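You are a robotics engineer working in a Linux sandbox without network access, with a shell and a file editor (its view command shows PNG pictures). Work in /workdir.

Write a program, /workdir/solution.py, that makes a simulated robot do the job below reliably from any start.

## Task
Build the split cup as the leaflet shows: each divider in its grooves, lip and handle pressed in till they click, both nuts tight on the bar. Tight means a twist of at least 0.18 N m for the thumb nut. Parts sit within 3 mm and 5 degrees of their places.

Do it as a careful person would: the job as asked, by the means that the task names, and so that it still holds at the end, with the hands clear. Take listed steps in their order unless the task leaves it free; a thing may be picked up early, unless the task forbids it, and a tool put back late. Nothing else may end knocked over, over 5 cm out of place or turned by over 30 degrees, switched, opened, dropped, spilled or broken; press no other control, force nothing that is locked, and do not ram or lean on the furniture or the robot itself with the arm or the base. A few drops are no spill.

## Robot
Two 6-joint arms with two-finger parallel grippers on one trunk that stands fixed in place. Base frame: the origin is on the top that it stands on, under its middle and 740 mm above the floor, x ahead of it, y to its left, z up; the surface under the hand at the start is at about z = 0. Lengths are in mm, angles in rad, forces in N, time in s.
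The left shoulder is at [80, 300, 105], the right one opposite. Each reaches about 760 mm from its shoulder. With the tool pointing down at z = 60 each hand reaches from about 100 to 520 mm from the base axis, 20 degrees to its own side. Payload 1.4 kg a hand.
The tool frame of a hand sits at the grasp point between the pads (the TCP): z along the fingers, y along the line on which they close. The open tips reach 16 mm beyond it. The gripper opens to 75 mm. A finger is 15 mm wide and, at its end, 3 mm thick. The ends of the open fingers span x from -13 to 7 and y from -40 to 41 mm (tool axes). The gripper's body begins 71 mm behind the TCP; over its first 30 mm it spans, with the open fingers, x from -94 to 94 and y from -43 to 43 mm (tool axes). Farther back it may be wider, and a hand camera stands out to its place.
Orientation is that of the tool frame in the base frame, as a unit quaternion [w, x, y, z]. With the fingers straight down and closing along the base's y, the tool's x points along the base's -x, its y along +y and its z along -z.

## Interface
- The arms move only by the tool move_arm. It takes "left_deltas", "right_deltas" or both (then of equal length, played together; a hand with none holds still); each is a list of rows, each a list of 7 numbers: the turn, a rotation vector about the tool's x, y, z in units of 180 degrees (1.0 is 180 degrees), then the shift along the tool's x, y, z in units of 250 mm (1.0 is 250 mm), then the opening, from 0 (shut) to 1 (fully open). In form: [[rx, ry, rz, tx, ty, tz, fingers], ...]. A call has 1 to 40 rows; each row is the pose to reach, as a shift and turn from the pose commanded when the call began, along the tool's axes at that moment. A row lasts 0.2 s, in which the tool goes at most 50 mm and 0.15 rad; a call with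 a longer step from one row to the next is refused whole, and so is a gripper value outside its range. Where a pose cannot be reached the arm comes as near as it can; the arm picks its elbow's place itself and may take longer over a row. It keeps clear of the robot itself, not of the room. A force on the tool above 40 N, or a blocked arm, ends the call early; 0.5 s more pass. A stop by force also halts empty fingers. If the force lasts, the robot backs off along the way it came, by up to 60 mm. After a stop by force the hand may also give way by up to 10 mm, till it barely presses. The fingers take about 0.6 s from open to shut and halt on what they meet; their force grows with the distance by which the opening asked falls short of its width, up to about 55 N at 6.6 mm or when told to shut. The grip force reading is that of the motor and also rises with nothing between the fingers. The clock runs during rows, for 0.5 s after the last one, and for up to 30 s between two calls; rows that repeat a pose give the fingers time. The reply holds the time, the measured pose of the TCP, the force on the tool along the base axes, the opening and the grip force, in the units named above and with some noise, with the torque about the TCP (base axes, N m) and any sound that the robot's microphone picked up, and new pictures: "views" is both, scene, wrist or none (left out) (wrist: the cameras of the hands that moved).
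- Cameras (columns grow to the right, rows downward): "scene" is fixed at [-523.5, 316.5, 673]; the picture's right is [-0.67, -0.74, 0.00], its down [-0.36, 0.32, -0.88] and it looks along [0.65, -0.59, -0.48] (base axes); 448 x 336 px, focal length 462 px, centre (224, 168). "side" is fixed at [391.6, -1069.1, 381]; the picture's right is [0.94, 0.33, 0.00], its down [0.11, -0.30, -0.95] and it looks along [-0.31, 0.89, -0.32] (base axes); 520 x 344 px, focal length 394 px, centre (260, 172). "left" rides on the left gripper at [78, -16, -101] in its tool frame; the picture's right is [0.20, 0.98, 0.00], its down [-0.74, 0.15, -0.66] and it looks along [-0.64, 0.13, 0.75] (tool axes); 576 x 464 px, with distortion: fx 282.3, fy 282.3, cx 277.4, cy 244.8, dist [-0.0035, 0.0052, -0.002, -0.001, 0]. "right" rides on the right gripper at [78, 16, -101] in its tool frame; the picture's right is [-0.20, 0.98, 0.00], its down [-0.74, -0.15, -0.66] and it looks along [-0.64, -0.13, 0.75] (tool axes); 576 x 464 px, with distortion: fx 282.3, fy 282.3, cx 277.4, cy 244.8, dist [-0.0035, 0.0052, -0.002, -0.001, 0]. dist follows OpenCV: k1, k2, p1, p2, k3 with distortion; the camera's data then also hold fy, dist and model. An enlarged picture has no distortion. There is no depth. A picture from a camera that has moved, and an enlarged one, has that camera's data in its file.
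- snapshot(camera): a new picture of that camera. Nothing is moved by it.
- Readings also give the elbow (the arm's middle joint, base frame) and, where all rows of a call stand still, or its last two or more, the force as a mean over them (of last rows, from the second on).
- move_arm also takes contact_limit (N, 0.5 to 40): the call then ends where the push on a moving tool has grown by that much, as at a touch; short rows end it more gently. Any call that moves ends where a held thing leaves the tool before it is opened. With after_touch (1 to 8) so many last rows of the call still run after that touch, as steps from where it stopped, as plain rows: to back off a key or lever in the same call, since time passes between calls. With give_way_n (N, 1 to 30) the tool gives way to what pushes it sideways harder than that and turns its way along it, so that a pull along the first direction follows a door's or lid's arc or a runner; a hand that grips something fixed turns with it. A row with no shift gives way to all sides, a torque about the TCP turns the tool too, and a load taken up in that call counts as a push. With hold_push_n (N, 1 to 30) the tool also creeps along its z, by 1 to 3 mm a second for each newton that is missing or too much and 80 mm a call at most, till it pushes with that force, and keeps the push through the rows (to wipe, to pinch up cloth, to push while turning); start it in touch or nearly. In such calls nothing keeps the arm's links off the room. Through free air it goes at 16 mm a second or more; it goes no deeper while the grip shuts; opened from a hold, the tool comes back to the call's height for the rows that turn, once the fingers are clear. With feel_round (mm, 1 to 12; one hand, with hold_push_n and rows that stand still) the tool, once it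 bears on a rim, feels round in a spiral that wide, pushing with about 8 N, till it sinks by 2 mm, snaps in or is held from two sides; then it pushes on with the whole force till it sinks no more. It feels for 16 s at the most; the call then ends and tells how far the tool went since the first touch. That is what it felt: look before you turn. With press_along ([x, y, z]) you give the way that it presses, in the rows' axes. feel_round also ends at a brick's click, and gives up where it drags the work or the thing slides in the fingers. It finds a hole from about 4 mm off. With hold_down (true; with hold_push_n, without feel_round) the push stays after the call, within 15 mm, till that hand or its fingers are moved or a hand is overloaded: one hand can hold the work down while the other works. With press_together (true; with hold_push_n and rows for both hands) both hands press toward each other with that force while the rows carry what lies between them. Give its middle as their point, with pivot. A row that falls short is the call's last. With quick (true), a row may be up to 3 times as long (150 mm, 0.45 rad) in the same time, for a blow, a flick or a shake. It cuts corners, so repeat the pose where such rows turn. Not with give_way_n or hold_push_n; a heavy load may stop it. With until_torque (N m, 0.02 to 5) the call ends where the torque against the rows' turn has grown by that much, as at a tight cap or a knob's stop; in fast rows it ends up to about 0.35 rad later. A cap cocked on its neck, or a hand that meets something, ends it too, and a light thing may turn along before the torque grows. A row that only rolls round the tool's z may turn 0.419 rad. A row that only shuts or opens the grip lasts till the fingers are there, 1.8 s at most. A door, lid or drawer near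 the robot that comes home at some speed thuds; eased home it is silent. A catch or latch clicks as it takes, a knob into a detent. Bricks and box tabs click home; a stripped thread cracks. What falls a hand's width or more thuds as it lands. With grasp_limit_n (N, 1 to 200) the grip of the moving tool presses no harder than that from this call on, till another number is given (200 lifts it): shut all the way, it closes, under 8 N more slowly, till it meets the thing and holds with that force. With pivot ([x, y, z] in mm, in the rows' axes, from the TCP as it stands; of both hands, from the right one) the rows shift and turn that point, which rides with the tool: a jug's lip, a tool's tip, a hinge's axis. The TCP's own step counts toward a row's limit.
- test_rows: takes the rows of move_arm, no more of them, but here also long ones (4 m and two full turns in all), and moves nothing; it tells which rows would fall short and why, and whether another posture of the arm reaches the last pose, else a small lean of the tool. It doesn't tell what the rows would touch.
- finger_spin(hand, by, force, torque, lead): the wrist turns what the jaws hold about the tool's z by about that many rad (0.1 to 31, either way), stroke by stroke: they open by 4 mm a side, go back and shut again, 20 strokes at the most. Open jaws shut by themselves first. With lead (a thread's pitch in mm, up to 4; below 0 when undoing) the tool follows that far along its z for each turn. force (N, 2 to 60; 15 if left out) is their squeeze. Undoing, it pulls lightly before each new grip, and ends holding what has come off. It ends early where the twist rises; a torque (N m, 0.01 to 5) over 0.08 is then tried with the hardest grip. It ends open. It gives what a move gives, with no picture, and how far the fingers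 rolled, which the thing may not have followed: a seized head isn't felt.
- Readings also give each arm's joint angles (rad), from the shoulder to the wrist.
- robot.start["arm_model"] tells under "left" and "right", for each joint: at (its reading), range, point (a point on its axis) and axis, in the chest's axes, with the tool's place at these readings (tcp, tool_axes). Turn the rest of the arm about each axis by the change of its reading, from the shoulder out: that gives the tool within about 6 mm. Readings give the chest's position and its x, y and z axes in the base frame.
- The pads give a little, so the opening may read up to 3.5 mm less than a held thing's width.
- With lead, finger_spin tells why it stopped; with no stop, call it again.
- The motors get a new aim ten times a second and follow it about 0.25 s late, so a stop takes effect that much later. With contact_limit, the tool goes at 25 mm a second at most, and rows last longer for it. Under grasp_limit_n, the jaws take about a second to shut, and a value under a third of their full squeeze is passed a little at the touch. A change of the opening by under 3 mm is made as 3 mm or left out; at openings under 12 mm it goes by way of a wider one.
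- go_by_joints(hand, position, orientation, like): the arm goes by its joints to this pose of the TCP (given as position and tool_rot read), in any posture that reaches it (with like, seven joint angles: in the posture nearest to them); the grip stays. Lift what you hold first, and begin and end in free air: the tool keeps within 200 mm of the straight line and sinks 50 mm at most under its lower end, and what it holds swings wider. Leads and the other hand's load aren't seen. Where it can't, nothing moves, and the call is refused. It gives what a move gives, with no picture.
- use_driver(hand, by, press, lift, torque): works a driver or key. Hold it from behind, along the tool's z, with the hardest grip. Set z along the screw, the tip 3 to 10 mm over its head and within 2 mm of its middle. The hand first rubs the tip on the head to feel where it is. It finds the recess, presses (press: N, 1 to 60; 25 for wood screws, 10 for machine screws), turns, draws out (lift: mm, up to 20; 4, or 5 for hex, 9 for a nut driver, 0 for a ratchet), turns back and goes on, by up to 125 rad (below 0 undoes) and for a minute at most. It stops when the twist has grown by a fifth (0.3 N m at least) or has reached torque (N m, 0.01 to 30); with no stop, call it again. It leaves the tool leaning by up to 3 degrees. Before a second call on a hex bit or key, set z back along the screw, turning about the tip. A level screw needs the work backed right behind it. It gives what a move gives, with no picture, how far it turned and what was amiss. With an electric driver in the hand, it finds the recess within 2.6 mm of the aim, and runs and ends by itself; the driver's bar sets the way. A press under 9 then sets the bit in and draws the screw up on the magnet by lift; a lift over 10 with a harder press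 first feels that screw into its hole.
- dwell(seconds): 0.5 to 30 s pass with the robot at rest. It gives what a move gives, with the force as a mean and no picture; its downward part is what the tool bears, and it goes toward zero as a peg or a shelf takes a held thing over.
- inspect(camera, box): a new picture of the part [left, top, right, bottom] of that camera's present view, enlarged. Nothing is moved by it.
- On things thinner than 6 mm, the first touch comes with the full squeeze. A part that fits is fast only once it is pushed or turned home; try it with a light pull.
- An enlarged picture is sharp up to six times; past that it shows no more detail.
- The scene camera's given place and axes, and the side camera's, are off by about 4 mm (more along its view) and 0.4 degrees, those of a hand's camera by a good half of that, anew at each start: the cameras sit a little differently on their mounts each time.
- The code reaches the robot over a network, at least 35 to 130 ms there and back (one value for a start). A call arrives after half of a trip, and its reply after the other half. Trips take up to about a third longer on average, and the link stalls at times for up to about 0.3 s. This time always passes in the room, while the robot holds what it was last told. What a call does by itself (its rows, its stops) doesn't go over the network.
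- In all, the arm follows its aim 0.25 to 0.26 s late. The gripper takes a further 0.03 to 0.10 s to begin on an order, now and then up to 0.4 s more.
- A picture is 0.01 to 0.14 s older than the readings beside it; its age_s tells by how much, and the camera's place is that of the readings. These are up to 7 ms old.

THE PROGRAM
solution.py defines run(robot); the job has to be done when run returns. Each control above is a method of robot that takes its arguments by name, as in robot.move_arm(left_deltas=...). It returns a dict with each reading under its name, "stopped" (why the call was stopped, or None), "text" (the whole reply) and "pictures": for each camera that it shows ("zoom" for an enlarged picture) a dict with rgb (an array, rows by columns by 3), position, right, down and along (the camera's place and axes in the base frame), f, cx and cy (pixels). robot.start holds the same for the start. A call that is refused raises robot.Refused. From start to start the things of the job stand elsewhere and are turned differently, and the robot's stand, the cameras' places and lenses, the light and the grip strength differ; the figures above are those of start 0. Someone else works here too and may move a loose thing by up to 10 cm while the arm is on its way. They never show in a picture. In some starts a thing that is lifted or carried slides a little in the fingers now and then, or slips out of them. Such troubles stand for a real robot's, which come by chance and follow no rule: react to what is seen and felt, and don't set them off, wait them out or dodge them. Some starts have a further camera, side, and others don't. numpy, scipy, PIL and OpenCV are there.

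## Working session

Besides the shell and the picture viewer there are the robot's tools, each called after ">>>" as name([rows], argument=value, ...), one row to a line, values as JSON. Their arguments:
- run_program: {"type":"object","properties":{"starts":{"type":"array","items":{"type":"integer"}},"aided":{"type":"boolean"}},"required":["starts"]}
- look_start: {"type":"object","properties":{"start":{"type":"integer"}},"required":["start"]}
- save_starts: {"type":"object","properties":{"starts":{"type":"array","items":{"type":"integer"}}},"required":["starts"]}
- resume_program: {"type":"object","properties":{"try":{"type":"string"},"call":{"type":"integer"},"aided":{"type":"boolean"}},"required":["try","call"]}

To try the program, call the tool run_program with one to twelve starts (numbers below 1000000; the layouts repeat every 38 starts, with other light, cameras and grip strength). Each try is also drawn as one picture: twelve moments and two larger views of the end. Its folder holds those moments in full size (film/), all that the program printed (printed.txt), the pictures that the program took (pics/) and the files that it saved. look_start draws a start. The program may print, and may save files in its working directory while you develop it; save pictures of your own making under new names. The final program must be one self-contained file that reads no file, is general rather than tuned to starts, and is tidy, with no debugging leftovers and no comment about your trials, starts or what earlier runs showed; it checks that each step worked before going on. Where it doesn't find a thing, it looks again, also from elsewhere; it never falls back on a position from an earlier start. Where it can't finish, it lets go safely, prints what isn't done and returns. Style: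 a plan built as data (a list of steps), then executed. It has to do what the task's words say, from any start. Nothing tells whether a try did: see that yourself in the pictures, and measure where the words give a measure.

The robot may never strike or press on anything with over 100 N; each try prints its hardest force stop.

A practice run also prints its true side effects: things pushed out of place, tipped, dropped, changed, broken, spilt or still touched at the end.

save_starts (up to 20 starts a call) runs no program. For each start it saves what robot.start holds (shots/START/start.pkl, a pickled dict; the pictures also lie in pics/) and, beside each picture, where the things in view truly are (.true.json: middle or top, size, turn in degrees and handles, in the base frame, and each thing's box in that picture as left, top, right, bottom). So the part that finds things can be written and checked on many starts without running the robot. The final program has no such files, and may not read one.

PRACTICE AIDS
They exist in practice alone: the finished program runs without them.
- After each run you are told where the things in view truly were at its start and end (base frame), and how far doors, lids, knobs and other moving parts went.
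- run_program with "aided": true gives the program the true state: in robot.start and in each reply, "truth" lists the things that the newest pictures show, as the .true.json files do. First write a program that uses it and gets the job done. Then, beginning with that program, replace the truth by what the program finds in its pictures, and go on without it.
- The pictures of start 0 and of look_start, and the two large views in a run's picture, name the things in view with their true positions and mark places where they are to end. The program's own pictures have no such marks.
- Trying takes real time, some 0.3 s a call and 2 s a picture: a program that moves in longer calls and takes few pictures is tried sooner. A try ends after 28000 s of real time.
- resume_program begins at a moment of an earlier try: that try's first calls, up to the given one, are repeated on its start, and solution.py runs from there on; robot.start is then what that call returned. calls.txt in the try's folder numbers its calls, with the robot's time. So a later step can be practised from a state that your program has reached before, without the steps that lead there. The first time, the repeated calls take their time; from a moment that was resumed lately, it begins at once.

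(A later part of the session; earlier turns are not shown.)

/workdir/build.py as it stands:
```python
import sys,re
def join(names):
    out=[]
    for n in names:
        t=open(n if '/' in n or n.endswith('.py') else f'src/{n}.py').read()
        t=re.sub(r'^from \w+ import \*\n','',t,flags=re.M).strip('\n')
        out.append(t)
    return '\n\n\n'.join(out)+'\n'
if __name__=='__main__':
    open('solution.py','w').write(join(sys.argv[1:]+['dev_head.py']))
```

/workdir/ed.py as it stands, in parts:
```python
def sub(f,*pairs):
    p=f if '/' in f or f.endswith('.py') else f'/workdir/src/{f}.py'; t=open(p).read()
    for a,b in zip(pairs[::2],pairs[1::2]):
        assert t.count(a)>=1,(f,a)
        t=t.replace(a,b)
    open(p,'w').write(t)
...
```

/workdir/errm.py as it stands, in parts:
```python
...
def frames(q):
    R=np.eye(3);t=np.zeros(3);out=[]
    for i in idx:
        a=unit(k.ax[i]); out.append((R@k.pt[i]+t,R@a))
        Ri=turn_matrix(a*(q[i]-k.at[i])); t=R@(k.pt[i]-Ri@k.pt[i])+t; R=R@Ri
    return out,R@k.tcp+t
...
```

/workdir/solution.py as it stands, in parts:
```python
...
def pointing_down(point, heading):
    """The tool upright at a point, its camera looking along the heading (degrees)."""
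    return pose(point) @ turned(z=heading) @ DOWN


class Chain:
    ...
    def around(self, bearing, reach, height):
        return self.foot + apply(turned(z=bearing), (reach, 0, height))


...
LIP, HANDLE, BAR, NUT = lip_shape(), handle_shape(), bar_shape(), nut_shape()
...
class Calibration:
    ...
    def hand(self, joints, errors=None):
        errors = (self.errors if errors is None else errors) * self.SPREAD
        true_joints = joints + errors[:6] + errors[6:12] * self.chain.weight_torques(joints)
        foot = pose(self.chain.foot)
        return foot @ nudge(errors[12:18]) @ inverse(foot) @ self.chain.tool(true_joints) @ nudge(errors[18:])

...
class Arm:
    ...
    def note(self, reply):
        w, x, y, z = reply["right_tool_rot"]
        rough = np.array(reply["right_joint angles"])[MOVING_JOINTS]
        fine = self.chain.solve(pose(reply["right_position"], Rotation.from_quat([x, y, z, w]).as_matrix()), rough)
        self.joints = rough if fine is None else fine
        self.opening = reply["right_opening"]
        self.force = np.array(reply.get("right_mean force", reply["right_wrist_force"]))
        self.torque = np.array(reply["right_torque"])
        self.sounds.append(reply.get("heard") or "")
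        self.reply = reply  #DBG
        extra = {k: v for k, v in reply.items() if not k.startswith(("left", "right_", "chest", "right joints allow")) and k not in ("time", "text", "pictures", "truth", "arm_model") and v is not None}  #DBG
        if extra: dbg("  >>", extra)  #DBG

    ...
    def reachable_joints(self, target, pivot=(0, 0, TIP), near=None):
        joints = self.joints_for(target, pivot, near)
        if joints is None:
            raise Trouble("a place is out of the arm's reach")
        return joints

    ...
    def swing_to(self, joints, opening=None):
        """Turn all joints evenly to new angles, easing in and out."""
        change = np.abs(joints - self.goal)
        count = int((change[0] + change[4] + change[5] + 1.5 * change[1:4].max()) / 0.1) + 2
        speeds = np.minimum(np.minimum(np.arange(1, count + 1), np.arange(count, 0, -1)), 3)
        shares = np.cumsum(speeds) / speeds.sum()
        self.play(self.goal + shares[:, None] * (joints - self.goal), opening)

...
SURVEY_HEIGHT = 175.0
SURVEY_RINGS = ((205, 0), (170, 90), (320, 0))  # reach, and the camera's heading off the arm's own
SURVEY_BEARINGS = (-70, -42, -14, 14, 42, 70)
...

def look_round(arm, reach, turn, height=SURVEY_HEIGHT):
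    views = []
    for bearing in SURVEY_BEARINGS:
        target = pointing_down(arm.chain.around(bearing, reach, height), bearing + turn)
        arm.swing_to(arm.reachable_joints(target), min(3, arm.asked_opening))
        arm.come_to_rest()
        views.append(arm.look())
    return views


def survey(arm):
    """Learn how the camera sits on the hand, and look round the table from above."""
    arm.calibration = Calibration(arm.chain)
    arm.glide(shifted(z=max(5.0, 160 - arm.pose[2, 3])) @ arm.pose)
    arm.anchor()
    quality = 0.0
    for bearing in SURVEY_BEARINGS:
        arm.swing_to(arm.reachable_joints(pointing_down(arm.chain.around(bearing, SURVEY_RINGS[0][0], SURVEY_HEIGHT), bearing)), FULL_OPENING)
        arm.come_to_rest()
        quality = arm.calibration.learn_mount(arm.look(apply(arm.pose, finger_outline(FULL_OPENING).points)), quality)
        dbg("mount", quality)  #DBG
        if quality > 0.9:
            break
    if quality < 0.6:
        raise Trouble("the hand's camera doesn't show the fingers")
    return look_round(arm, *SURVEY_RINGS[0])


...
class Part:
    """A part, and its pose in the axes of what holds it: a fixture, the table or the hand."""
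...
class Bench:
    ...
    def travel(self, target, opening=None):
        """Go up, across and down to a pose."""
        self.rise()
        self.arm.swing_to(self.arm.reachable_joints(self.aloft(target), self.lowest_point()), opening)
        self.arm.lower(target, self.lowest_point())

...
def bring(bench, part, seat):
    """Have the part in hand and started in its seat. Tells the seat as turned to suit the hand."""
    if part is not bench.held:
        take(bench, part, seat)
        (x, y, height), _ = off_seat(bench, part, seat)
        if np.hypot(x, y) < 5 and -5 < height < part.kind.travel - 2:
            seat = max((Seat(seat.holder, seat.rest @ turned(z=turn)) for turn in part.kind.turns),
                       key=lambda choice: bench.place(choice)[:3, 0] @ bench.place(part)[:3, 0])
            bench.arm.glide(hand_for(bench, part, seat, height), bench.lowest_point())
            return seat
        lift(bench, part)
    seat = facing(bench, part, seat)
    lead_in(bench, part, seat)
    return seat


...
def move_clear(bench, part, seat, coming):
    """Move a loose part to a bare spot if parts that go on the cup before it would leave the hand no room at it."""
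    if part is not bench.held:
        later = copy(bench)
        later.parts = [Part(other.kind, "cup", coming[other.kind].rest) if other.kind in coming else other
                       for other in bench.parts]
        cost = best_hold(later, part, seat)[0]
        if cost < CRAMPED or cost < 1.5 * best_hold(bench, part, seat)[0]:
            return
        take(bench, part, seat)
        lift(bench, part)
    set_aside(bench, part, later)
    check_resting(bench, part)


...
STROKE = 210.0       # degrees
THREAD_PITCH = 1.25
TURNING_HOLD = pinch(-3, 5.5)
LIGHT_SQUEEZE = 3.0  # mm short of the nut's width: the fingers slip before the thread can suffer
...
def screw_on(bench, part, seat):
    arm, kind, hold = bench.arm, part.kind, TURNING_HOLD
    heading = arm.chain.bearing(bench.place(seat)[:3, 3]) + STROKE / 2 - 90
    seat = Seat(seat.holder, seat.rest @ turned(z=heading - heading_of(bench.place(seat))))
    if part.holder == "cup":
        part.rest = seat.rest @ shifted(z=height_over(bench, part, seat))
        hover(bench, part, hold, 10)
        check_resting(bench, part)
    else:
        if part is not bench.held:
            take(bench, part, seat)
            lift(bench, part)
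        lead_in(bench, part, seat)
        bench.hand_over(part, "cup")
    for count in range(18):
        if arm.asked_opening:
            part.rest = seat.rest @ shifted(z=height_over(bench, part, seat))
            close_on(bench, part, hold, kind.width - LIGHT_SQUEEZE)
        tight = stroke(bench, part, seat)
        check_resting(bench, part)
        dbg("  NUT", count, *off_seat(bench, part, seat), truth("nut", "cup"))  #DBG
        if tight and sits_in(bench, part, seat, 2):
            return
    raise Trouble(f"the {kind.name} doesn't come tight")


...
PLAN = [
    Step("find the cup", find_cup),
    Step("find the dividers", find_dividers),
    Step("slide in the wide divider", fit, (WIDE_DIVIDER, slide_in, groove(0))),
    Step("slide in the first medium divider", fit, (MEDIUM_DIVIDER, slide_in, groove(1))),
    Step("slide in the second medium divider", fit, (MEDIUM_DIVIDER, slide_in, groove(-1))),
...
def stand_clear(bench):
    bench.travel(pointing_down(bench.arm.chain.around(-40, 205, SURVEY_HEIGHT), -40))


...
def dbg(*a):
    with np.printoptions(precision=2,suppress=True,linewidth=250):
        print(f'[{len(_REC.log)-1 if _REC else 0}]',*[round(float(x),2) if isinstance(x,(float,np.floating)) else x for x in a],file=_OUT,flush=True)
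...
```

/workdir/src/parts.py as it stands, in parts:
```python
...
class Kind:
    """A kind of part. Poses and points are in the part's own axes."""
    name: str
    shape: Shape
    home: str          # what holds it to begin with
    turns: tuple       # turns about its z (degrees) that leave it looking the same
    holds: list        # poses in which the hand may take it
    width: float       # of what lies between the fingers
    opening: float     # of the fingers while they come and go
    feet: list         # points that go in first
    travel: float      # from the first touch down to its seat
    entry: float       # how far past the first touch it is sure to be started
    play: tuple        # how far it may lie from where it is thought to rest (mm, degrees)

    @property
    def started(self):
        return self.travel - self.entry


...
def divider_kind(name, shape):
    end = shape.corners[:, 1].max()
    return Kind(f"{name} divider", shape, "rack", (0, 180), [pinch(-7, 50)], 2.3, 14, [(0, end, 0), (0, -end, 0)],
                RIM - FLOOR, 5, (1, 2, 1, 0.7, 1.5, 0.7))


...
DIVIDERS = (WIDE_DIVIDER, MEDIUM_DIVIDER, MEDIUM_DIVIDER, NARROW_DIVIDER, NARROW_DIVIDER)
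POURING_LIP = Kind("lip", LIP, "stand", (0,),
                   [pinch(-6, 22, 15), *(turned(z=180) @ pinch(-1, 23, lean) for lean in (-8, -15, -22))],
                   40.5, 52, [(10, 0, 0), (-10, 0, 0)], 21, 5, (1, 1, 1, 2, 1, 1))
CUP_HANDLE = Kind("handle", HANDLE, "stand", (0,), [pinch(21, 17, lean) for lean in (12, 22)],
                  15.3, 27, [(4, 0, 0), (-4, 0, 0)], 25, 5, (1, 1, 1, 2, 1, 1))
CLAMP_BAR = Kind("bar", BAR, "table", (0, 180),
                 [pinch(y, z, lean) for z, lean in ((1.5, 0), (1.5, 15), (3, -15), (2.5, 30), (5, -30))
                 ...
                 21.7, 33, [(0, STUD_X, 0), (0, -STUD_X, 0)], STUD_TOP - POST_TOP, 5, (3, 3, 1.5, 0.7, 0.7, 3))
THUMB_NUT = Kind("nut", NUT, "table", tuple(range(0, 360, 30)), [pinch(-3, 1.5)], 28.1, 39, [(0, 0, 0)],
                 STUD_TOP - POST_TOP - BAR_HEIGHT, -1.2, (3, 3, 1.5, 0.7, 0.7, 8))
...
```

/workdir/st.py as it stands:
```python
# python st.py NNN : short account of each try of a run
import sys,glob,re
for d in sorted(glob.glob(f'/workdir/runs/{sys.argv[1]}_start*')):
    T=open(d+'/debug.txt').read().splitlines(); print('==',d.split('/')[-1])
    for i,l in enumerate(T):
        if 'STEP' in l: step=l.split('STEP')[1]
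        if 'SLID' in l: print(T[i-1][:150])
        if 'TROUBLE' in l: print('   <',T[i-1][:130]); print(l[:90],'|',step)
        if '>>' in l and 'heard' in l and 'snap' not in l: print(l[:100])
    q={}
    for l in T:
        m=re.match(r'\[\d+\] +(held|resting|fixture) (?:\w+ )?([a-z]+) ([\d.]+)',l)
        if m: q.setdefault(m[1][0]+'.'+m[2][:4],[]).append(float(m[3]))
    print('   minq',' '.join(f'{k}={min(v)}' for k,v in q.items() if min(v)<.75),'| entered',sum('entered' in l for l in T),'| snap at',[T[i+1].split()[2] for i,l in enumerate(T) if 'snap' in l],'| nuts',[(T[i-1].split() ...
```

```bash
cd /workdir && awk '/STEP lay the bar/{f=1} /STEP screw the first/{f=0} f' runs/033_start380/debug.txt | cut -c1-190 | head -120
```

```text
[583] STEP lay the bar over the studs 0
[583]   holds [5.55 6.27 6.37 6.57 7.11] tips [ 0.  58.   1.5] lean 0.0 heading 171.58
[597]   resting bar 0.84 [-3.87  2.31 -0.66  0.7  -0.03  0.22]
[601]   settle 3 0.86
[611]   settle 8 1.2
[612]   grip 21.4 [-1.03 -3.42  2.13 -0.56  0.01 -0.07]
[613]   held bar 0.78 [ 1.22 -0.38  0.21 -0.38  0.25  0.31] slid 0.8 [ 0.11 -2.28  6.28 -3.5  -0.49 -0.02]
[613]   way out 6.23 [0. 0. 7.]
[623]   held bar 0.94 [ 0.82 -0.08 -0.39 -0.12 -3.53  0.36] slid 0.91 [-0.27 -0.35  0.93 -0.57  0.92  0.26]
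[623]   fixture cup 0.87 [ 0.62 -0.88 -0.55  0.12 -0.08 -0.18]
[632]   settle 8 1.34
[634]   held bar 0.92 [ 0.72 -0.02 -0.39 -0.06 -3.47  0.28] slid 0.92 [ 0.64  0.77 -0.33 -0.64 -3.18  0.17]
[634]   fixture cup 0.9 [-0.34  0.85  0.22 -0.08 -0.12  0.26]
[634]   lined up 1.55 [ 0.51  1.44 28.25] [ 1.74  0.43 -0.16]
[643]   settle 8 1.4
[645]   held bar 0.92 [ 0.63  0.19 -0.32 -0.05 -3.4   0.23] slid 0.92 [ 0.59  0.56 -0.34 -0.4  -3.19  0.16]
[645]   fixture cup 0.93 [-0.72 -0.42 -0.22 -0.05  0.19 -0.17]
[645]   lined up 2.22 [-1.03  1.89 23.16] [0.67 0.04 0.12]
[653]   settle 8 0.88
[655]   held bar 0.92 [ 0.57  0.09 -0.34 -0.05 -3.37  0.18] slid 0.94 [ 0.56 -1.36 -0.51  1.15 -3.23  0.19]
[655]   fixture cup 0.91 [ 0.63 -0.02  0.31  0.06 -0.08 -0.09]
[655]   lined up 0.79 [-0.56 -0.12 23.32] [ 0.47  0.02 -0.19]
[656]   entered [ 0.64 -2.84 16.38] [ 0.02  0.02 -0.28] [4.3 1.1 7.5]
[665]   settle 8 0.89
[667]   held bar 0.93 [ 0.22 -0.43  0.61 -0.5  -3.12 -0.03] slid 0.94 [ 0.19 -1.75  0.93  0.17 -3.09  0.  ]
[667]   fixture cup 0.91 [-0.29  0.15 -0.13 -0.08  0.06 -0.01]
[667]   lined up 0.51 [-0.14 -0.52 28.1 ] [0.77 0.54 0.06]
[676]   settle 8 1.39
[678]   held bar 0.92 [ 0.19 -0.36  0.67 -0.5  -3.1  -0.03] slid 0.94 [ 0.16 -1.76  0.92  0.31 -3.05 -0.  ]
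[678]   fixture cup 0.92 [ 0.73 -0.12 -0.04  0.26 -0.09 -0.03]
[678]   lined up 1.47 [ 0.63 -2.26 22.84] [-0.25 -0.24  0.11]
[683]   settle 5 0.32
[685]   held bar 0.94 [ 0.18 -0.86  0.64 -0.34 -3.13 -0.04] slid 0.94 [ 0.15 -1.6   0.87  0.12 -3.07 -0.01]
[685]   fixture cup 0.93 [-0.47 -0.63  0.01 -0.15  0.13  0.02]
[685]   lined up 0.85 [-0.64 -1.29 23.82] [ 0.16  0.32 -0.13]
[693]   settle 8 0.84
[695]   held bar 0.93 [ 0.16 -0.61  0.65 -0.48 -3.12 -0.06] slid 0.95 [ 0.12 -1.86  0.92  0.39 -3.02 -0.03]
[695]   fixture cup 0.91 [-0.72  0.06  0.37 -0.1   0.11  0.03]
[695]   lined up 1.72 [ 0.41  0.64 23.62] [ 0.01  0.21 -0.07]
[696]   entered [ 0.78 -2.92 16.75] [0.13 0.21 0.04] [5.3 0.9 6.4]
[705]   settle 8 1.41
[707]   held bar 0.92 [ 0.06 -0.48  0.85 -0.64 -3.02 -0.12] slid 0.94 [ 0.02 -1.98  1.32  0.11 -3.01 -0.08]
[707]   fixture cup 0.9 [ 0.44  1.18 -0.26  0.14 -0.16  0.21]
[707]   lined up 1.38 [ 0.72  1.09 26.95] [0.62 0.36 0.09]
[716]   settle 8 0.53
[718]   held bar 0.92 [ 0.02 -0.51  0.91 -0.63 -3.   -0.15] slid 0.94 [-0.01 -2.03  1.26  0.32 -2.92 -0.09]
[718]   fixture cup 0.92 [ 0.57 -0.29 -0.16  0.07 -0.1  -0.02]
[718]   lined up 0.99 [-0.28 -0.8  23.89] [-0.17  0.01 -0.25]
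[721]   settle 3 0.37
[723]   held bar 0.93 [ 0.01 -0.68  0.83 -0.54 -3.   -0.13] slid 0.94 [-0.02 -1.97  1.29  0.2  -2.94 -0.09]
[723]   fixture cup 0.92 [-0.36  0.14 -0.   -0.19  0.05 -0.02]
[723]   lined up 0.21 [ 0.08  0.03 23.57] [0.2  0.08 0.1 ]
[724]   entered [ 0.33 -2.21 16.64] [0.43 0.19 0.1 ] [ 1.9 -0.9  4.7]
[733]   settle 8 0.83
[735]   held bar 0.91 [-0.06 -0.88  0.53 -0.19 -2.98 -0.22] slid 0.94 [-0.13 -1.97  1.89 -0.35 -2.72 -0.11]
[735]   fixture cup 0.92 [ 0.08 -0.23  0.05  0.01  0.02 -0.14]
[735]   lined up 0.96 [-0.96  1.06 26.3 ] [ 1.13  0.1  -0.  ]
[744]   settle 8 1.65
[746]   held bar 0.91 [-0.06 -0.93  0.68 -0.31 -2.94 -0.2 ] slid 0.94 [-0.12 -2.14  1.88 -0.17 -2.74 -0.12]
[746]   fixture cup 0.92 [-0.48 -1.1   0.03 -0.08  0.16 -0.18]
[746]   lined up 2.22 [-1.28  2.82 24.28] [0.72 0.33 0.01]
[754]   settle 8 1.07
[756]   held bar 0.91 [-0.09 -0.71  0.89 -0.47 -2.89 -0.23] slid 0.93 [-0.15 -2.14  1.87 -0.13 -2.67 -0.11]
[756]   fixture cup 0.91 [ 0.4   0.82 -0.12  0.19 -0.08  0.25]
[756]   lined up 0.91 [ 0.09  1.74 23.65] [ 0.25  0.07 -0.37]
[764]   settle 8 0.99
[766]   held bar 0.9 [-0.1  -0.68  0.91 -0.52 -2.9  -0.21] slid 0.93 [-0.15 -2.01  1.8  -0.22 -2.67 -0.09]
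[766]   fixture cup 0.89 [-0.2   0.52  0.23 -0.06 -0.03  0.1 ]
[766]   lined up 1.09 [ 0.07  2.07 23.3 ] [ 0.05  0.   -0.11]
[767]   entered [ 0.17  0.46 16.37] [ 0.63  0.22 -0.24] [5.4 1.1 7.1]
[776]   settle 8 1.36
[778]   held bar 0.9 [-0.12 -0.87  0.59 -0.22 -2.91 -0.26] slid 0.93 [-0.17 -2.    1.91 -0.33 -2.46 -0.08]
[778]   fixture cup 0.93 [ 0.27 -0.82 -0.03 -0.02  0.   -0.23]
[778]   lined up 0.92 [ 0.45  0.7  25.85] [0.82 0.22 0.05]
[787]   settle 8 0.65
[789]   held bar 0.89 [-0.12 -0.74  0.7  -0.3  -2.9  -0.26] slid 0.92 [-0.18 -2.17  1.97 -0.13 -2.49 -0.09]
[789]   fixture cup 0.91 [-0.45  0.4  -0.05  0.08  0.05 -0.05]
[789]   lined up 1.06 [ 1.16  1.04 23.21] [0.1  0.04 0.02]
[794]   settle 5 0.31
[796]   held bar 0.9 [-0.13 -0.88  0.67 -0.23 -2.88 -0.26] slid 0.93 [-0.18 -2.13  1.88 -0.11 -2.48 -0.09]
[796]   fixture cup 0.92 [ 0.41 -0.01  0.06  0.06 -0.05  0.02]
[796]   lined up 0.72 [ 0.91 -0.62 23.96] [ 0.24  0.13 -0.23]
[797]   entered [ 1.09  1.05 16.15] [ 0.92  0.21 -0.03] [4.6 0.5 6.2]
[806]   settle 8 0.59
[808]   held bar 0.91 [-0.13 -0.86  0.71 -0.36 -2.89 -0.26] slid 0.93 [-0.17 -2.11  1.67  0.01 -2.34 -0.05]
[808]   fixture cup 0.92 [ 0.    0.05  0.07 -0.02  0.07 -0.01]
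[808]   lined up 0.54 [-1.35 -0.41 27.04] [ 0.86  0.27 -0.01]
[810]   settle 1 0.39
[812]   held bar 0.91 [-0.14 -0.46  1.18 -0.74 -2.8  -0.22] slid 0.93 [-0.18 -2.2   1.84  0.03 -2.47 -0.08]
[812]   fixture cup 0.92 [ 0.09 -0.47  0.38 -0.13 -0.12 -0.01]
[812]   lined up 0.74 [-1.34  0.6  23.18] [-0.43  0.37  0.07]
[813]   entered [-1.93  0.66 15.87] [0.82 0.37 0.01] [ 5.4 -0.3  7.2]
[822]   settle 8 1.29
[824]   held bar 0.87 [-0.11 -0.78  0.4  -0.06 -2.95 -0.29] slid 0.92 [-0.17 -1.98  2.1  -0.53 -2.27 -0.05]
[824]   fixture cup 0.9 [ 0.03  0.02 -0.59 -0.08  0.02  0.21]
[824]   lined up 1.04 [ 0.24 -1.13 26.61] [ 1.29  0.05 -0.29]
[833]   settle 8 0.95
[835]   held bar 0.88 [-0.12 -0.78  0.54 -0.14 -2.89 -0.27] slid 0.91 [-0.18 -2.08  2.07 -0.27 -2.21 -0.05]
[835]   fixture cup 0.9 [-0.7   0.56  0.19  0.12  0.1  -0.07]
[835]   lined up 1.41 [-0.06 -0.6  23.57] [0.4  0.12 0.08]
[843]   settle 8 1.72
[845]   held bar 0.89 [-0.13 -0.8   0.73 -0.28 -2.76 -0.24] slid 0.92 [-0.18 -1.89  1.99 -0.44 -2.17 -0.05]
[845]   fixture cup 0.89 [ 0.7   0.38 -0.39  0.02 -0.14  0.1 ]
[845]   lined up 1.07 [ 0.04 -0.93 24.66] [ 0.46  0.23 -0.  ]
[849]   settle 4 0.42
[851]   held bar 0.89 [-0.14 -0.83  0.57 -0.15 -2.86 -0.27] slid 0.91 [-0.2  -2.04  2.01 -0.26 -2.12 -0.07]
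[851]   fixture cup 0.92 [-0.63 -0.06  0.43 -0.05  0.14  0.01]
[851]   lined up 0.46 [ 0.09 -1.56 22.47] [ 0.05 -0.02 -0.03]
[852]   entered [-0.23 -1.46 16.5 ] [ 0.84  0.08 -0.07] [4.8 0.4 7.3]
[861]   settle 8 0.49
[863]   held bar 0.88 [-0.15 -0.88  0.47 -0.11 -2.89 -0.3 ] slid 0.91 [-0.19 -1.75  1.7  -0.32 -1.97 -0.  ]
[863]   fixture cup 0.92 [ 0.52 -0.14 -0.32  0.07 -0.14 -0.15]
[863]   lined up 0.93 [-0.51  1.3  27.08] [1.32 0.29 0.05]
[872]   settle 8 1.28
[874]   held bar 0.88 [-0.16 -0.88  0.44 -0.03 -2.9  -0.29] slid 0.92 [-0.2  -2.08  1.86 -0.13 -2.12 -0.03]
[874]   fixture cup 0.92 [ 0.17 -0.9   0.25 -0.12  0.02 -0.1 ]
[874]   lined up 1.38 [-0.88  3.02 24.17] [0.95 0.28 0.05]
[876]   settle 2 0.42
[878]   held bar 0.89 [-0.16 -0.77  0.58 -0.18 -2.87 -0.29] slid 0.91 [-0.19 -2.01  1.74 -0.06 -2.   -0.03]
[878]   fixture cup 0.92 [ 0.3  -0.14 -0.28  0.04  0.01  0.02]
```

```bash
cd /workdir && python st.py 033 | cut -c1-260; cat ed.py; cat ov.py | head -40
```

```text
== 033_start380
   < [879]   entered [-1.65  4.17 15.92] [1.27 0.38 0.02] [-0.1 -0.1  5.3]
[879] TROUBLE the bar doesn't go in |  lay the bar over the studs 0
[1308]   held nut 0.92 [-0.16  1.61  0.21 -0.53  0.41 -0.  ] slid 0.92 [ 0.02  2.32 -0.89 -0.57  0.19 -0.21]
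   minq f.cup=0.7 | entered 21 | snap at ['14', '14'] | nuts [('10', '-0.88'), ('10', '0.1')] twist 0.59
== 033_start381
[517]   held bar 0.73 [-0.56 -0.26 -0.35 -0.13  0.14 -0.21] slid 0.84 [-0.1  -0.76 -4.46  3.91 -0.   -0.02]
   minq h.bar=0.73 | entered 10 | snap at ['14', '19'] | nuts [('10', '-0.37'), ('10', '-0.13')] twist 0.61
== 033_start382
[469]   held handle 0.48 [ 0.29  0.18  0.14 -0.   -1.88 -0.01] slid 0.85 [ 0.55  0.5  -6.37 -0.62 -1.48 -0.06]
   minq r.divi=0.74 f.cup=0.74 h.hand=0.48 | entered 10 | snap at ['19', '19'] | nuts [('10', '-1.02'), ('10', '-0.16')] twist 0.55
== 033_start383
[490]   held handle 0.44 [ 0.1  -0.26 -0.32  0.09 -1.64 -0.1 ] slid 0.88 [ 0.07 -0.42 -6.95 -1.42 -0.67 -0.15]
[555]   held bar 0.62 [ 0.07 -0.   -0.31 -0.14  0.45  0.08] slid 0.94 [ 0.36  1.35 -5.33  3.5  -0.63  0.08]
[860]   held nut 0.86 [-0.29 -1.02 -2.42 -0.19  0.21 -0.01] slid 0.89 [-0.    0.32 -3.94  0.96  0.03 -0.24]
   minq h.hand=0.44 h.bar=0.62 | entered 10 | snap at ['19', '14'] | nuts [('10', '-0.62'), ('10', '0.22')] twist 0.57
== 033_start384
   minq  | entered 10 | snap at ['19', '19'] | nuts [('10', '-0.84'), ('10', '-0.14')] twist 0.56
== 033_start385
[509]   held handle 0.78 [ 0.19 -0.64 -1.59  0.26 -1.84 -0.08] slid 0.9 [ 0.36  0.72 -4.17 -0.75 -1.13 -0.08]
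[591]   held bar 0.81 [-0.34 -0.1  -0.35  0.44 -0.15  0.08] slid 0.93 [-0.16 -0.27 -1.41 -0.78 -0.11 -0.14]
   minq  | entered 10 | snap at ['14', '14'] | nuts [('10', '-0.19'), ('10', '-0.11')] twist 0.51
== 033_start386
   minq f.rack=0.74 r.divi=0.69 f.cup=0.7 r.hand=0.74 | entered 10 | snap at ['14', '19'] | nuts [('10', '-0.93'), ('10', '-0.19')] twist 0.55
== 033_start387
[203]   held medium divider 0.94 [ 0.21 -1.74 -0.01 -0.16 -0.23  0.02] slid 0.94 [ 0.17 -1.97  0.27 -0.21 -0.23 -0.03]
   minq  | entered 10 | snap at ['19', '14'] | nuts [('10', '-0.94'), ('10', '-0.19')] twist 0.56
== 033_start388
   minq  | entered 10 | snap at ['19', 'cup'] | nuts [('10', '-0.6'), ('10', '-0.06')] twist 0.55
== 033_start390
   minq r.divi=0.74 f.cup=0.7 | entered 10 | snap at ['19', '14'] | nuts [('10', '-0.78'), ('10', '-0.3')] twist 0.56
== 033_start391
   minq  | entered 10 | snap at ['19', '19'] | nuts [('10', '-0.23'), ('10', '-0.05')] twist 0.57
== 033_start392
   minq  | entered 10 | snap at ['19', '19'] | nuts [('10', '-0.82'), ('10', '0.02')] twist 0.59
def sub(f,*pairs):
    p=f if '/' in f or f.endswith('.py') else f'/workdir/src/{f}.py'; t=open(p).read()
    for a,b in zip(pairs[::2],pairs[1::2]):
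        assert t.count(a)>=1,(f,a)
        t=t.replace(a,b)
    open(p,'w').write(t)
def cut(f,start,end,new):
    p=f'/workdir/src/{f}.py'; t=open(p).read(); a=t.index(start); b=t.index(end,a+1) if end else len(t)
    open(p,'w').write(t[:a]+new+t[b:])
# python ov.py run call[:fn] ...   overlays of recorded fits
from dev import *
ims=[]
for a in sys.argv[1:]:
    if '_start' in a: F=fits(a); continue
    c,*fn=a.split(':')
    f=[f for f in F if f['call']==int(c) and (not fn or fn[0] in f['fn'])][0]; v=f['mk']()
    k=len(v.pictures)-1 if f['fn']=='sight_fixture' else 0
    im=draw(v,[(f['sh'],f['after'])],k,1,f['bl'],.6); cv2.putText(im,a,(5,15),0,.5,(0,255,255)); ims.append(cv2.resize(im,(480,387),interpolation=cv2.INTER_AREA))
while len(ims)>3 and len(ims)%3: ims.append(ims[0]*0)
cv2.imwrite('pics/a.png',np.vstack([np.hstack(ims[i:i+3]) for i in range(0,len(ims),3)]))
```

```bash
cd /workdir && awk '/STEP lay the bar over the studs 1/{f=1} /STEP screw the first/{f=0} f' runs/033_start380/debug.txt | grep -v settle | cut -c1-170 | head -70; for d in runs/03[0-3]_start*; do [ -f $d/debug.txt ] && { echo -n "$d "; awk '/STEP lay the bar/{f=1} /STEP screw the first/{f=0} f' $d/debug.txt | grep -E "holds|entered" | head -2 | sed -e 's/.*tips/tips/' -e 's/heading.*//' | tr '\n' ' ' | cut -c1-150; echo; }; done
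```

```text
[881] STEP lay the bar over the studs 1
[889]   held bar 0.89 [-0.14 -0.92  0.4  -0.05 -2.94 -0.33] slid 0.9 [-0.16 -1.7   1.48 -0.24 -1.79  0.02]
[889]   fixture cup 0.89 [-0.65  1.07 -0.12  0.04 -0.    0.28]
[900]   held bar 0.88 [-0.16 -0.87  0.42 -0.02 -2.88 -0.32] slid 0.89 [-0.19 -2.12  1.7   0.08 -1.81 -0.02]
[900]   fixture cup 0.7 [ 1.03 -0.56  1.32  0.45 -0.05 -0.55]
[900]   lined up 1.93 [-1.16  0.33 25.9 ] [ 1.28 -0.01  0.62]
[911]   held bar 0.89 [-0.15 -0.77  0.93 -0.42 -2.27 -0.13] slid 0.9 [-0.18 -1.62  1.61 -0.26 -1.79 -0.  ]
[911]   fixture cup 0.92 [-1.19 -0.26 -0.94 -0.52  0.01  0.42]
[911]   lined up 2.11 [-0.23  2.   24.38] [ 0.2   1.25 -0.36]
[920]   held bar 0.91 [-0.17 -0.87  0.87 -0.34 -2.56 -0.21] slid 0.91 [-0.2  -1.78  1.77 -0.27 -1.97 -0.01]
[920]   fixture cup 0.9 [-0.44  0.33  0.06  0.08  0.23  0.06]
[920]   lined up 0.66 [ 0.37  0.14 23.44] [ 0.36 -0.43 -0.23]
[921]   entered [ 0.64  1.87 15.77] [ 1.17 -0.24 -0.03] [3.9 1.6 8.1]
[932]   held bar 0.88 [-0.17 -0.9   0.58 -0.18 -2.83 -0.29] slid 0.9 [-0.2  -1.86  1.77 -0.2  -2.04 -0.04]
[932]   fixture cup 0.9 [ 1.08  0.82 -0.03  0.07 -0.28 -0.05]
[932]   lined up 1.09 [-0.26 -2.02 25.77] [ 0.62 -0.    0.11]
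[936]   held bar 0.9 [-0.17 -0.85  0.87 -0.35 -2.66 -0.23] slid 0.91 [-0.22 -2.12  1.83  0.01 -2.04 -0.04]
[936]   fixture cup 0.93 [-0.17 -0.93 -0.05  0.03  0.1  -0.1 ]
[936]   lined up 1.19 [-0.8  -1.14 23.73] [-0.01  0.24  0.32]
[939]   held bar 0.9 [-0.17 -0.89  0.78 -0.24 -2.65 -0.24] slid 0.91 [-0.21 -1.98  1.85 -0.14 -2.06 -0.04]
[939]   fixture cup 0.84 [ 0.45  0.54  1.05 -0.03  0.02 -0.15]
[939]   lined up 1.15 [ 0.83 -1.36 22.21] [0.11 0.17 0.21]
[949]   held bar 0.89 [-0.18 -0.94  0.52 -0.08 -2.87 -0.31] slid 0.91 [-0.21 -2.05  1.62  0.12 -1.91 -0.02]
[949]   fixture cup 0.91 [-0.65  0.07 -1.13 -0.01 -0.01  0.28]
[949]   lined up 1.04 [-0.28 -0.46 25.02] [ 0.71  0.09 -0.5 ]
[950]   entered [ 0.33  0.33 16.35] [0.95 0.04 0.29] [4.5 1.1 6.5]
[961]   held bar 0.9 [-0.19 -0.88  0.65 -0.22 -2.85 -0.31] slid 0.91 [-0.2  -1.85  1.5  -0.01 -1.94 -0.01]
[961]   fixture cup 0.91 [ 0.08  0.28 -0.22 -0.07 -0.08 -0.01]
[961]   lined up 0.73 [ 0.13  0.71 27.65] [ 1.18  0.47 -0.04]
[966]   held bar 0.9 [-0.2  -0.87  0.68 -0.18 -2.78 -0.29] slid 0.9 [-0.21 -1.74  1.48 -0.03 -1.79  0.02]
[966]   fixture cup 0.92 [-0.35 -0.52  0.26 -0.01  0.14  0.01]
[966]   lined up 0.79 [-0.58  0.53 22.96] [ 0.44  0.02 -0.02]
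[967]   entered [-0.27  1.07 15.93] [ 1.35  0.23 -0.16] [2.7 1.5 6.9]
[978]   held bar 0.89 [-0.19 -0.89  0.62 -0.16 -2.69 -0.27] slid 0.91 [-0.22 -1.78  1.77 -0.28 -1.81  0.  ]
[978]   fixture cup 0.91 [ 0.49 -0.37 -0.15  0.01 -0.09 -0.09]
[978]   lined up 0.57 [-0.29  0.76 26.38] [1.18 0.4  0.19]
[989]   held bar 0.88 [-0.19 -0.87  0.44 -0.01 -2.86 -0.33] slid 0.89 [-0.21 -1.67  1.64 -0.24 -1.61  0.03]
[989]   fixture cup 0.9 [ 0.09  0.63  0.16 -0.07 -0.14  0.08]
[989]   lined up 2.23 [-0.52  3.03 23.47] [ 0.94  0.22 -0.3 ]
[999]   held bar 0.89 [-0.19 -0.8   0.8  -0.31 -2.5  -0.23] slid 0.9 [-0.22 -1.89  1.7  -0.07 -1.77 -0.01]
[999]   fixture cup 0.91 [-0.28 -0.05 -0.28  0.08  0.08  0.03]
[999]   lined up 1.16 [-0.9   1.45 23.92] [0.4  0.39 0.14]
[1009]   held bar 0.9 [-0.2  -0.74  0.84 -0.36 -2.54 -0.24] slid 0.91 [-0.22 -1.7   1.67 -0.24 -1.79  0.02]
[1009]   fixture cup 0.93 [-0.27 -0.05  0.55 -0.01  0.08 -0.04]
[1009]   lined up 0.49 [ 0.12  1.43 22.88] [ 0.3  -0.08 -0.08]
[1010]   entered [-0.3   2.17  8.34] [ 0.53 -0.08  0.03] [5.4 1.9 1.6]
[1011]   down [ 0.46  2.54 -2.56] [ 0.53 -0.09 -0.09] [2.  0.6 1.7]
[1012]   pressed 5 [ 0.32  4.47 -3.8 ] [ 1.1  -0.11 -0.  ] [3.5 0.2 4.6]
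[1018]   fixture cup 0.91 [ 0.49 -0.33 -0.4   0.    0.01 -0.09]
[1018]   resting bar 0.91 [ 1.25  0.42  2.69  0.   -1.03  0.14]
[1018]   SEATED bar [-0.41  1.26 -1.14] [1.03 0.01 0.14]
runs/030_start211 tips [ 0.  -9.   1.5] lean 0.0  [650]   entered [ 0.13  0.15 10.  ] [-0.23  0.14  0.01] [-0.2 -0.4 -0.2] 

runs/030_start249 tips [ 0.  -9.   1.5] lean 0.0  [611]   entered [ 0.42  0.65 10.06] [ 0.06 -0.16 -0.08] [-1.2 -0.2 -0.9] 

runs/030_start287 tips [ 0.  -9.   1.5] lean 0.0  tips [ 0.  -9.   1.5] lean 0.0  

runs/030_start52 tips [ 0.  58.   1.5] lean 0.0  tips [ 0.  58.   1.5] lean 0.0  

runs/031_start3 
runs/031_start9 
runs/032_start3 
runs/032_start9 
runs/033_start380 tips [ 0.  58.   1.5] lean 0.0  [656]   entered [ 0.64 -2.84 16.38] [ 0.02  0.02 -0.28] [4.3 1.1 7.5] 

runs/033_start381 tips [ 0.  58.   1.5] lean 0.0  [547]   entered [ 0.17  0.56 14.92] [ 1.61  0.36 -0.17] [-7.1 -2.  -2.9] 

runs/033_start382 tips [ 0.  -9.   1.5] lean 0.0  [559]   entered [ 0.14 -0.44  8.67] [-0.18 -0.06  0.02] [ 0.8 -0.3  0. ] 

runs/033_start383 tips [ 0.  58.   1.5] lean 0.0  [588]   entered [-0.2   2.1   8.64] [ 0.49  0.29 -0.04] [-0.2  0.7  0.3] 

runs/033_start384 tips [ 0.  58.   1.5] lean 0.0  [601]   entered [0.15 1.09 8.04] [ 0.3  -0.07 -0.03] [ 1.9  0.6 -0.1] 

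runs/033_start385 tips [ 0.  -9.   1.5] lean 0.0  [624]   entered [ 0.31 -0.58  9.81] [-0.16  0.06 -0.15] [ 1.6 -0.3  0.3] 

runs/033_start386 tips [ 0.  58.   1.5] lean 0.0  [588]   entered [-0.31  1.19  7.71] [ 0.23  0.07 -0.03] [2.1 0.5 0.9] 

runs/033_start387 tips [ 0.  58.   1.5] lean 0.0  [613]   entered [-0.88  0.33  6.87] [ 0.09 -0.01  0.25] [-5.3 -1.7 -3. ] 

runs/033_start388 tips [0.  6.  1.5] lean 0.0  [561]   entered [-0.01  1.54 10.14] [ 0.38  0.08 -0.15] [ 0.1 -0.1  0.7] 

runs/033_start390 tips [0.  6.  1.5] lean 0.0  [539]   entered [0.53 0.22 9.87] [-0.3   0.06  0.18] [ 0.2 -0.3 -0.3] 

runs/033_start391 tips [ 0.  58.   1.5] lean 0.0  [630]   entered [ 0.02  1.7  11.21] [ 0.24 -0.02  0.04] [3.2 1.5 0.8] 

runs/033_start392 tips [ 0.  58.   1.5] lean 0.0  [584]   entered [0.05 1.47 6.83] [ 0.47 -0.15 -0.03] [11.   3.6  2.6] 
```

```bash
cd /workdir && python ov.py 033_start380 613:held 655:held 723:held
```

```text
(no output)
```

View /workdir/pics/a.png

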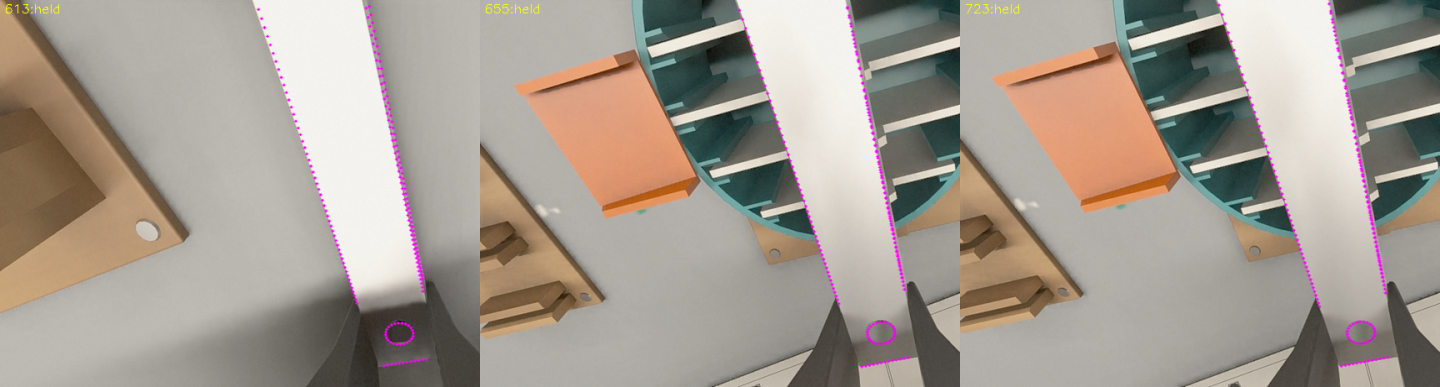

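```bash
cd /workdir && cp -r src src_bak_034 && python - <<'E'
from ed import *
sub('job','''    if part is not bench.held:
        later = copy(bench)
        later.parts = [Part(other.kind, "cup", coming[other.kind].rest) if other.kind in coming else other
                       for other in bench.parts]
        cost =''','''    later = copy(bench)
    later.parts = [Part(other.kind, "cup", coming[other.kind].rest) if other.kind in coming else other
                   for other in bench.parts]
    if part is not bench.held:
        cost =''',
'for count in range(18):','for _ in range(MOST_STROKES):','dbg("  NUT", count,','dbg("  NUT", _,',
'THREAD_PITCH = 1.25\n','MOST_STROKES = 18\nTHREAD_PITCH = 1.25\n')
sub('arm','reply["right_wrist_force"]))\n','reply["right_wrist_force"]))  #DBG\n','np.array(reply["right_torque"])\n','np.array(reply["right_torque"])  #DBG\n')
sub('plan','''    bench.travel(pointing_down(bench.arm.chain.around(-40, 205, SURVEY_HEIGHT), -40))
''','''    """Go to that one of the lookouts which is farthest from the cup."""
    cup = bench.frames.get("cup", np.eye(4))
    lookouts = [lookout(bench.arm, bearing, *SURVEY_RINGS[0]) for bearing in SURVEY_BEARINGS[:4]]
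    bench.travel(max(lookouts, key=lambda place: np.linalg.norm((place - cup)[:2, 3])))
''')
sub('survey','''def look_round(arm, reach, turn, height=SURVEY_HEIGHT):
    views = []
    for bearing in SURVEY_BEARINGS:
        target = pointing_down(arm.chain.around(bearing, reach, height), bearing + turn)
        arm.swing_to(arm.reachable_joints(target), min(3, arm.asked_opening))
''','''def lookout(arm, bearing, reach, turn, height=SURVEY_HEIGHT):
    return pointing_down(arm.chain.around(bearing, reach, height), bearing + turn)


def look_round(arm, reach, turn, height=SURVEY_HEIGHT):
    views = []
    for bearing in SURVEY_BEARINGS:
        arm.swing_to(arm.reachable_joints(lookout(arm, bearing, reach, turn, height)), min(3, arm.asked_opening))
''','arm.reachable_joints(pointing_down(arm.chain.around(bearing, SURVEY_RINGS[0][0], SURVEY_HEIGHT), bearing))','arm.reachable_joints(lookout(arm, bearing, *SURVEY_RINGS[0]))')
E
cat > final.py <<'E'
# python final.py [out] : the tidy build
import sys,re,ast,collections
from build import join
DOC='''"""Builds the split cup: five dividers, the lip, the handle, the bar and two thumb nuts.

The right arm does all of it, by the camera on its hand. Things are found by fitting models of their
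edges to its pictures, and the same sightings teach how the hand truly lies against its readings.
PLAN, near the end, lists the steps. Each one checks its own result, and is tried again if that fails.
"""
'''
t=join(open('LIB').read().split())
t=''.join(l for l in t.splitlines(True) if not l.rstrip().endswith('#DBG'))
t=re.sub(r'\n{4,}','\n\n\n',DOC+t)
assert 'dbg' not in t
open(sys.argv[1] if len(sys.argv)>1 else 'solution.py','w').write(t)
tree=ast.parse(t); used=collections.Counter(); made={}
for n in ast.walk(tree):
    if isinstance(n,ast.Name): 
        if isinstance(n.ctx,ast.Load): used[n.id]+=1
        else: made.setdefault(n.id,n.lineno)
    elif isinstance(n,ast.Attribute):
        if isinstance(n.ctx,ast.Load): used[n.attr]+=1
        else: made.setdefault(n.attr,n.lineno)
    elif isinstance(n,(ast.FunctionDef,ast.ClassDef)): made.setdefault(n.name,n.lineno)
    elif isinstance(n,ast.alias): made.setdefault(n.asname or n.name,0)
print('never read:',[(k,v) for k,v in made.items() if not used[k]])
for f in ast.walk(tree):
    if isinstance(f,ast.FunctionDef):
        ld={n.id for n in ast.walk(f) if isinstance(n,ast.Name) and isinstance(n.ctx,ast.Load)}
        st={n.id for n in ast.walk(f) if isinstance(n,ast.Name) and isinstance(n.ctx,ast.Store)}|{a.arg for a in f.args.args}
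        if st-ld-{'_','self'}: print('unused in',f.name,st-ld-{'_','self'})
top=collections.Counter(n.name for n in tree.body if isinstance(n,(ast.FunctionDef,ast.ClassDef)))
print('twice:',[k for k,v in top.items() if v>1],'lines',t.count('\n'),'long',[(i+1,len(l)) for i,l in enumerate(t.splitlines()) if len(l)>120])
E
python final.py /tmp/final.py; grep -n "\.home\b" /tmp/final.py; python -m pyflakes /tmp/final.py 2>&1 | head
```

```text
never read: [('run', 1791), ('__init__', 110), ('_', 1672)]
twice: [] lines 1798 long [(295, 122), (702, 121), (715, 121), (818, 121), (856, 125), (910, 122), (1089, 126), (1090, 130), (1173, 136), (1193, 121), (1235, 121), (1246, 126), (1259, 122), (1266, 126), (1275, 135), (1301, 121), (1351, 121), (1739, 122)]
117:        self.home = pose(model["tcp"] + chest, squared_up(np.array(model["tool_axes"]).T))
131:        return self.links(joints)[..., -1, :, :] @ self.home
138:        return points, axes, links[..., -1, :, :] @ self.home
python3.13: No module named pyflakes
```

```bash
cd /workdir && python - <<'E'
from ed import *
sub('parts','    home: str          # what holds it to begin with\n','',
'shape, "rack", (0, 180)','shape, (0, 180)','LIP, "stand", (0,)','LIP, (0,)','HANDLE, "stand", (0,)','HANDLE, (0,)','BAR, "table", (0, 180)','BAR, (0, 180)','NUT, "table", tuple','NUT, tuple')
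E
python final.py /tmp/final.py >/dev/null; awk 'length>120{print FILENAME": "FNR": "$0}' src/*.py | grep -v '#DBG'
```

```text
src/arm.py: 106:             goals.append(self.reachable_joints(between(here, there, k / count) @ inverse(pose(pivot)), pivot, goals[-1]))
src/arm.py: 146:         heights = apply(self.goal_pose, point)[2] - (self.calibration.hand(self.goal + 1e-3 * np.eye(6)) @ [*point, 1])[:, 2]
src/bench.py: 47:         fixtures = [(shape, self.frames[name]) for name, shape in FIXTURES.items() if name in self.frames and name != without]
src/bench.py: 48:         return fixtures + [(part.kind.shape, self.place(part)) for part in self.parts if part is not without and not part.missing]
src/bench.py: 135:             return 85 < self.arm.chain.reach(guess.place[:3, 3]) < 540 and self.room_round(apply(guess.place, [(0, 0, 3)]), name)[0] > 1
src/bench.py: 155:                 views = self.keep(look_round(self.arm, *ring, max(SURVEY_HEIGHT, CARRY_HEIGHT + self.lowest_point()[2])))
src/bench.py: 198:             plain = (green > 0.45) & (np.abs(red - blue) < 0.2 * green) & (np.abs(red + blue - 2 * green) < 0.05 * green)
src/bench.py: 209:         return min(solid.distance(apply(inverse(hand), edges)).min(), self.room_round(apply(hand, solid.corners), part).min())
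src/bench.py: 222:         corners = np.vstack([(0, 0, 0), chain.foot, *(apply(place, other.corners) for other, place in self.things(part))])
src/bench.py: 229:         return [places[index] @ shifted(z=-shape.corners[:, 2].min()) for index in np.argsort(-room)[:40] if room[index] > 10]
src/bench.py: 238:                        *(self.room_for_hand(pose(shift * share) @ self.arm.pose, round(self.arm.opening), part) for share in (0.5, 1)))
src/calibration.py: 58:         self.sightings.append((name, view.joints, inverse(view.camera) @ place @ pose(shape.middle), pose(shape.middle)))
src/calibration.py: 71:         values = least_squares(misfit, np.r_[self.errors, np.ravel(list(self.spots.values()))], max_nfev=25, ftol=1e-4).x
src/job.py: 22:     bench.parts += [Part(DIVIDERS[j], "rack", slots[i]) for i, j in zip(*linear_sum_assignment(evidence, maximize=True))]
src/job.py: 72:     """The hold that suits best both where the part lies and where it is to go: its cost, the part's turn, and itself."""
src/plan.py: 59:     Step("keep the bar in reach", keep_in_reach, (CLAMP_BAR, BAR_SEAT, {POURING_LIP: LIP_SEAT, CUP_HANDLE: HANDLE_SEAT})),
src/shapes.py: 105:     return Shape(*([apply(place, piece) for shape, place in placed for piece in shape.pieces[kind]] for kind in range(4)))
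src/survey.py: 28:     return best_of(view.locate(CUP, rough.place @ turned(z=flip), (5, 5, 5, 2.5, 2.5, 2.5), tries=8) for flip in (0, 180))
```

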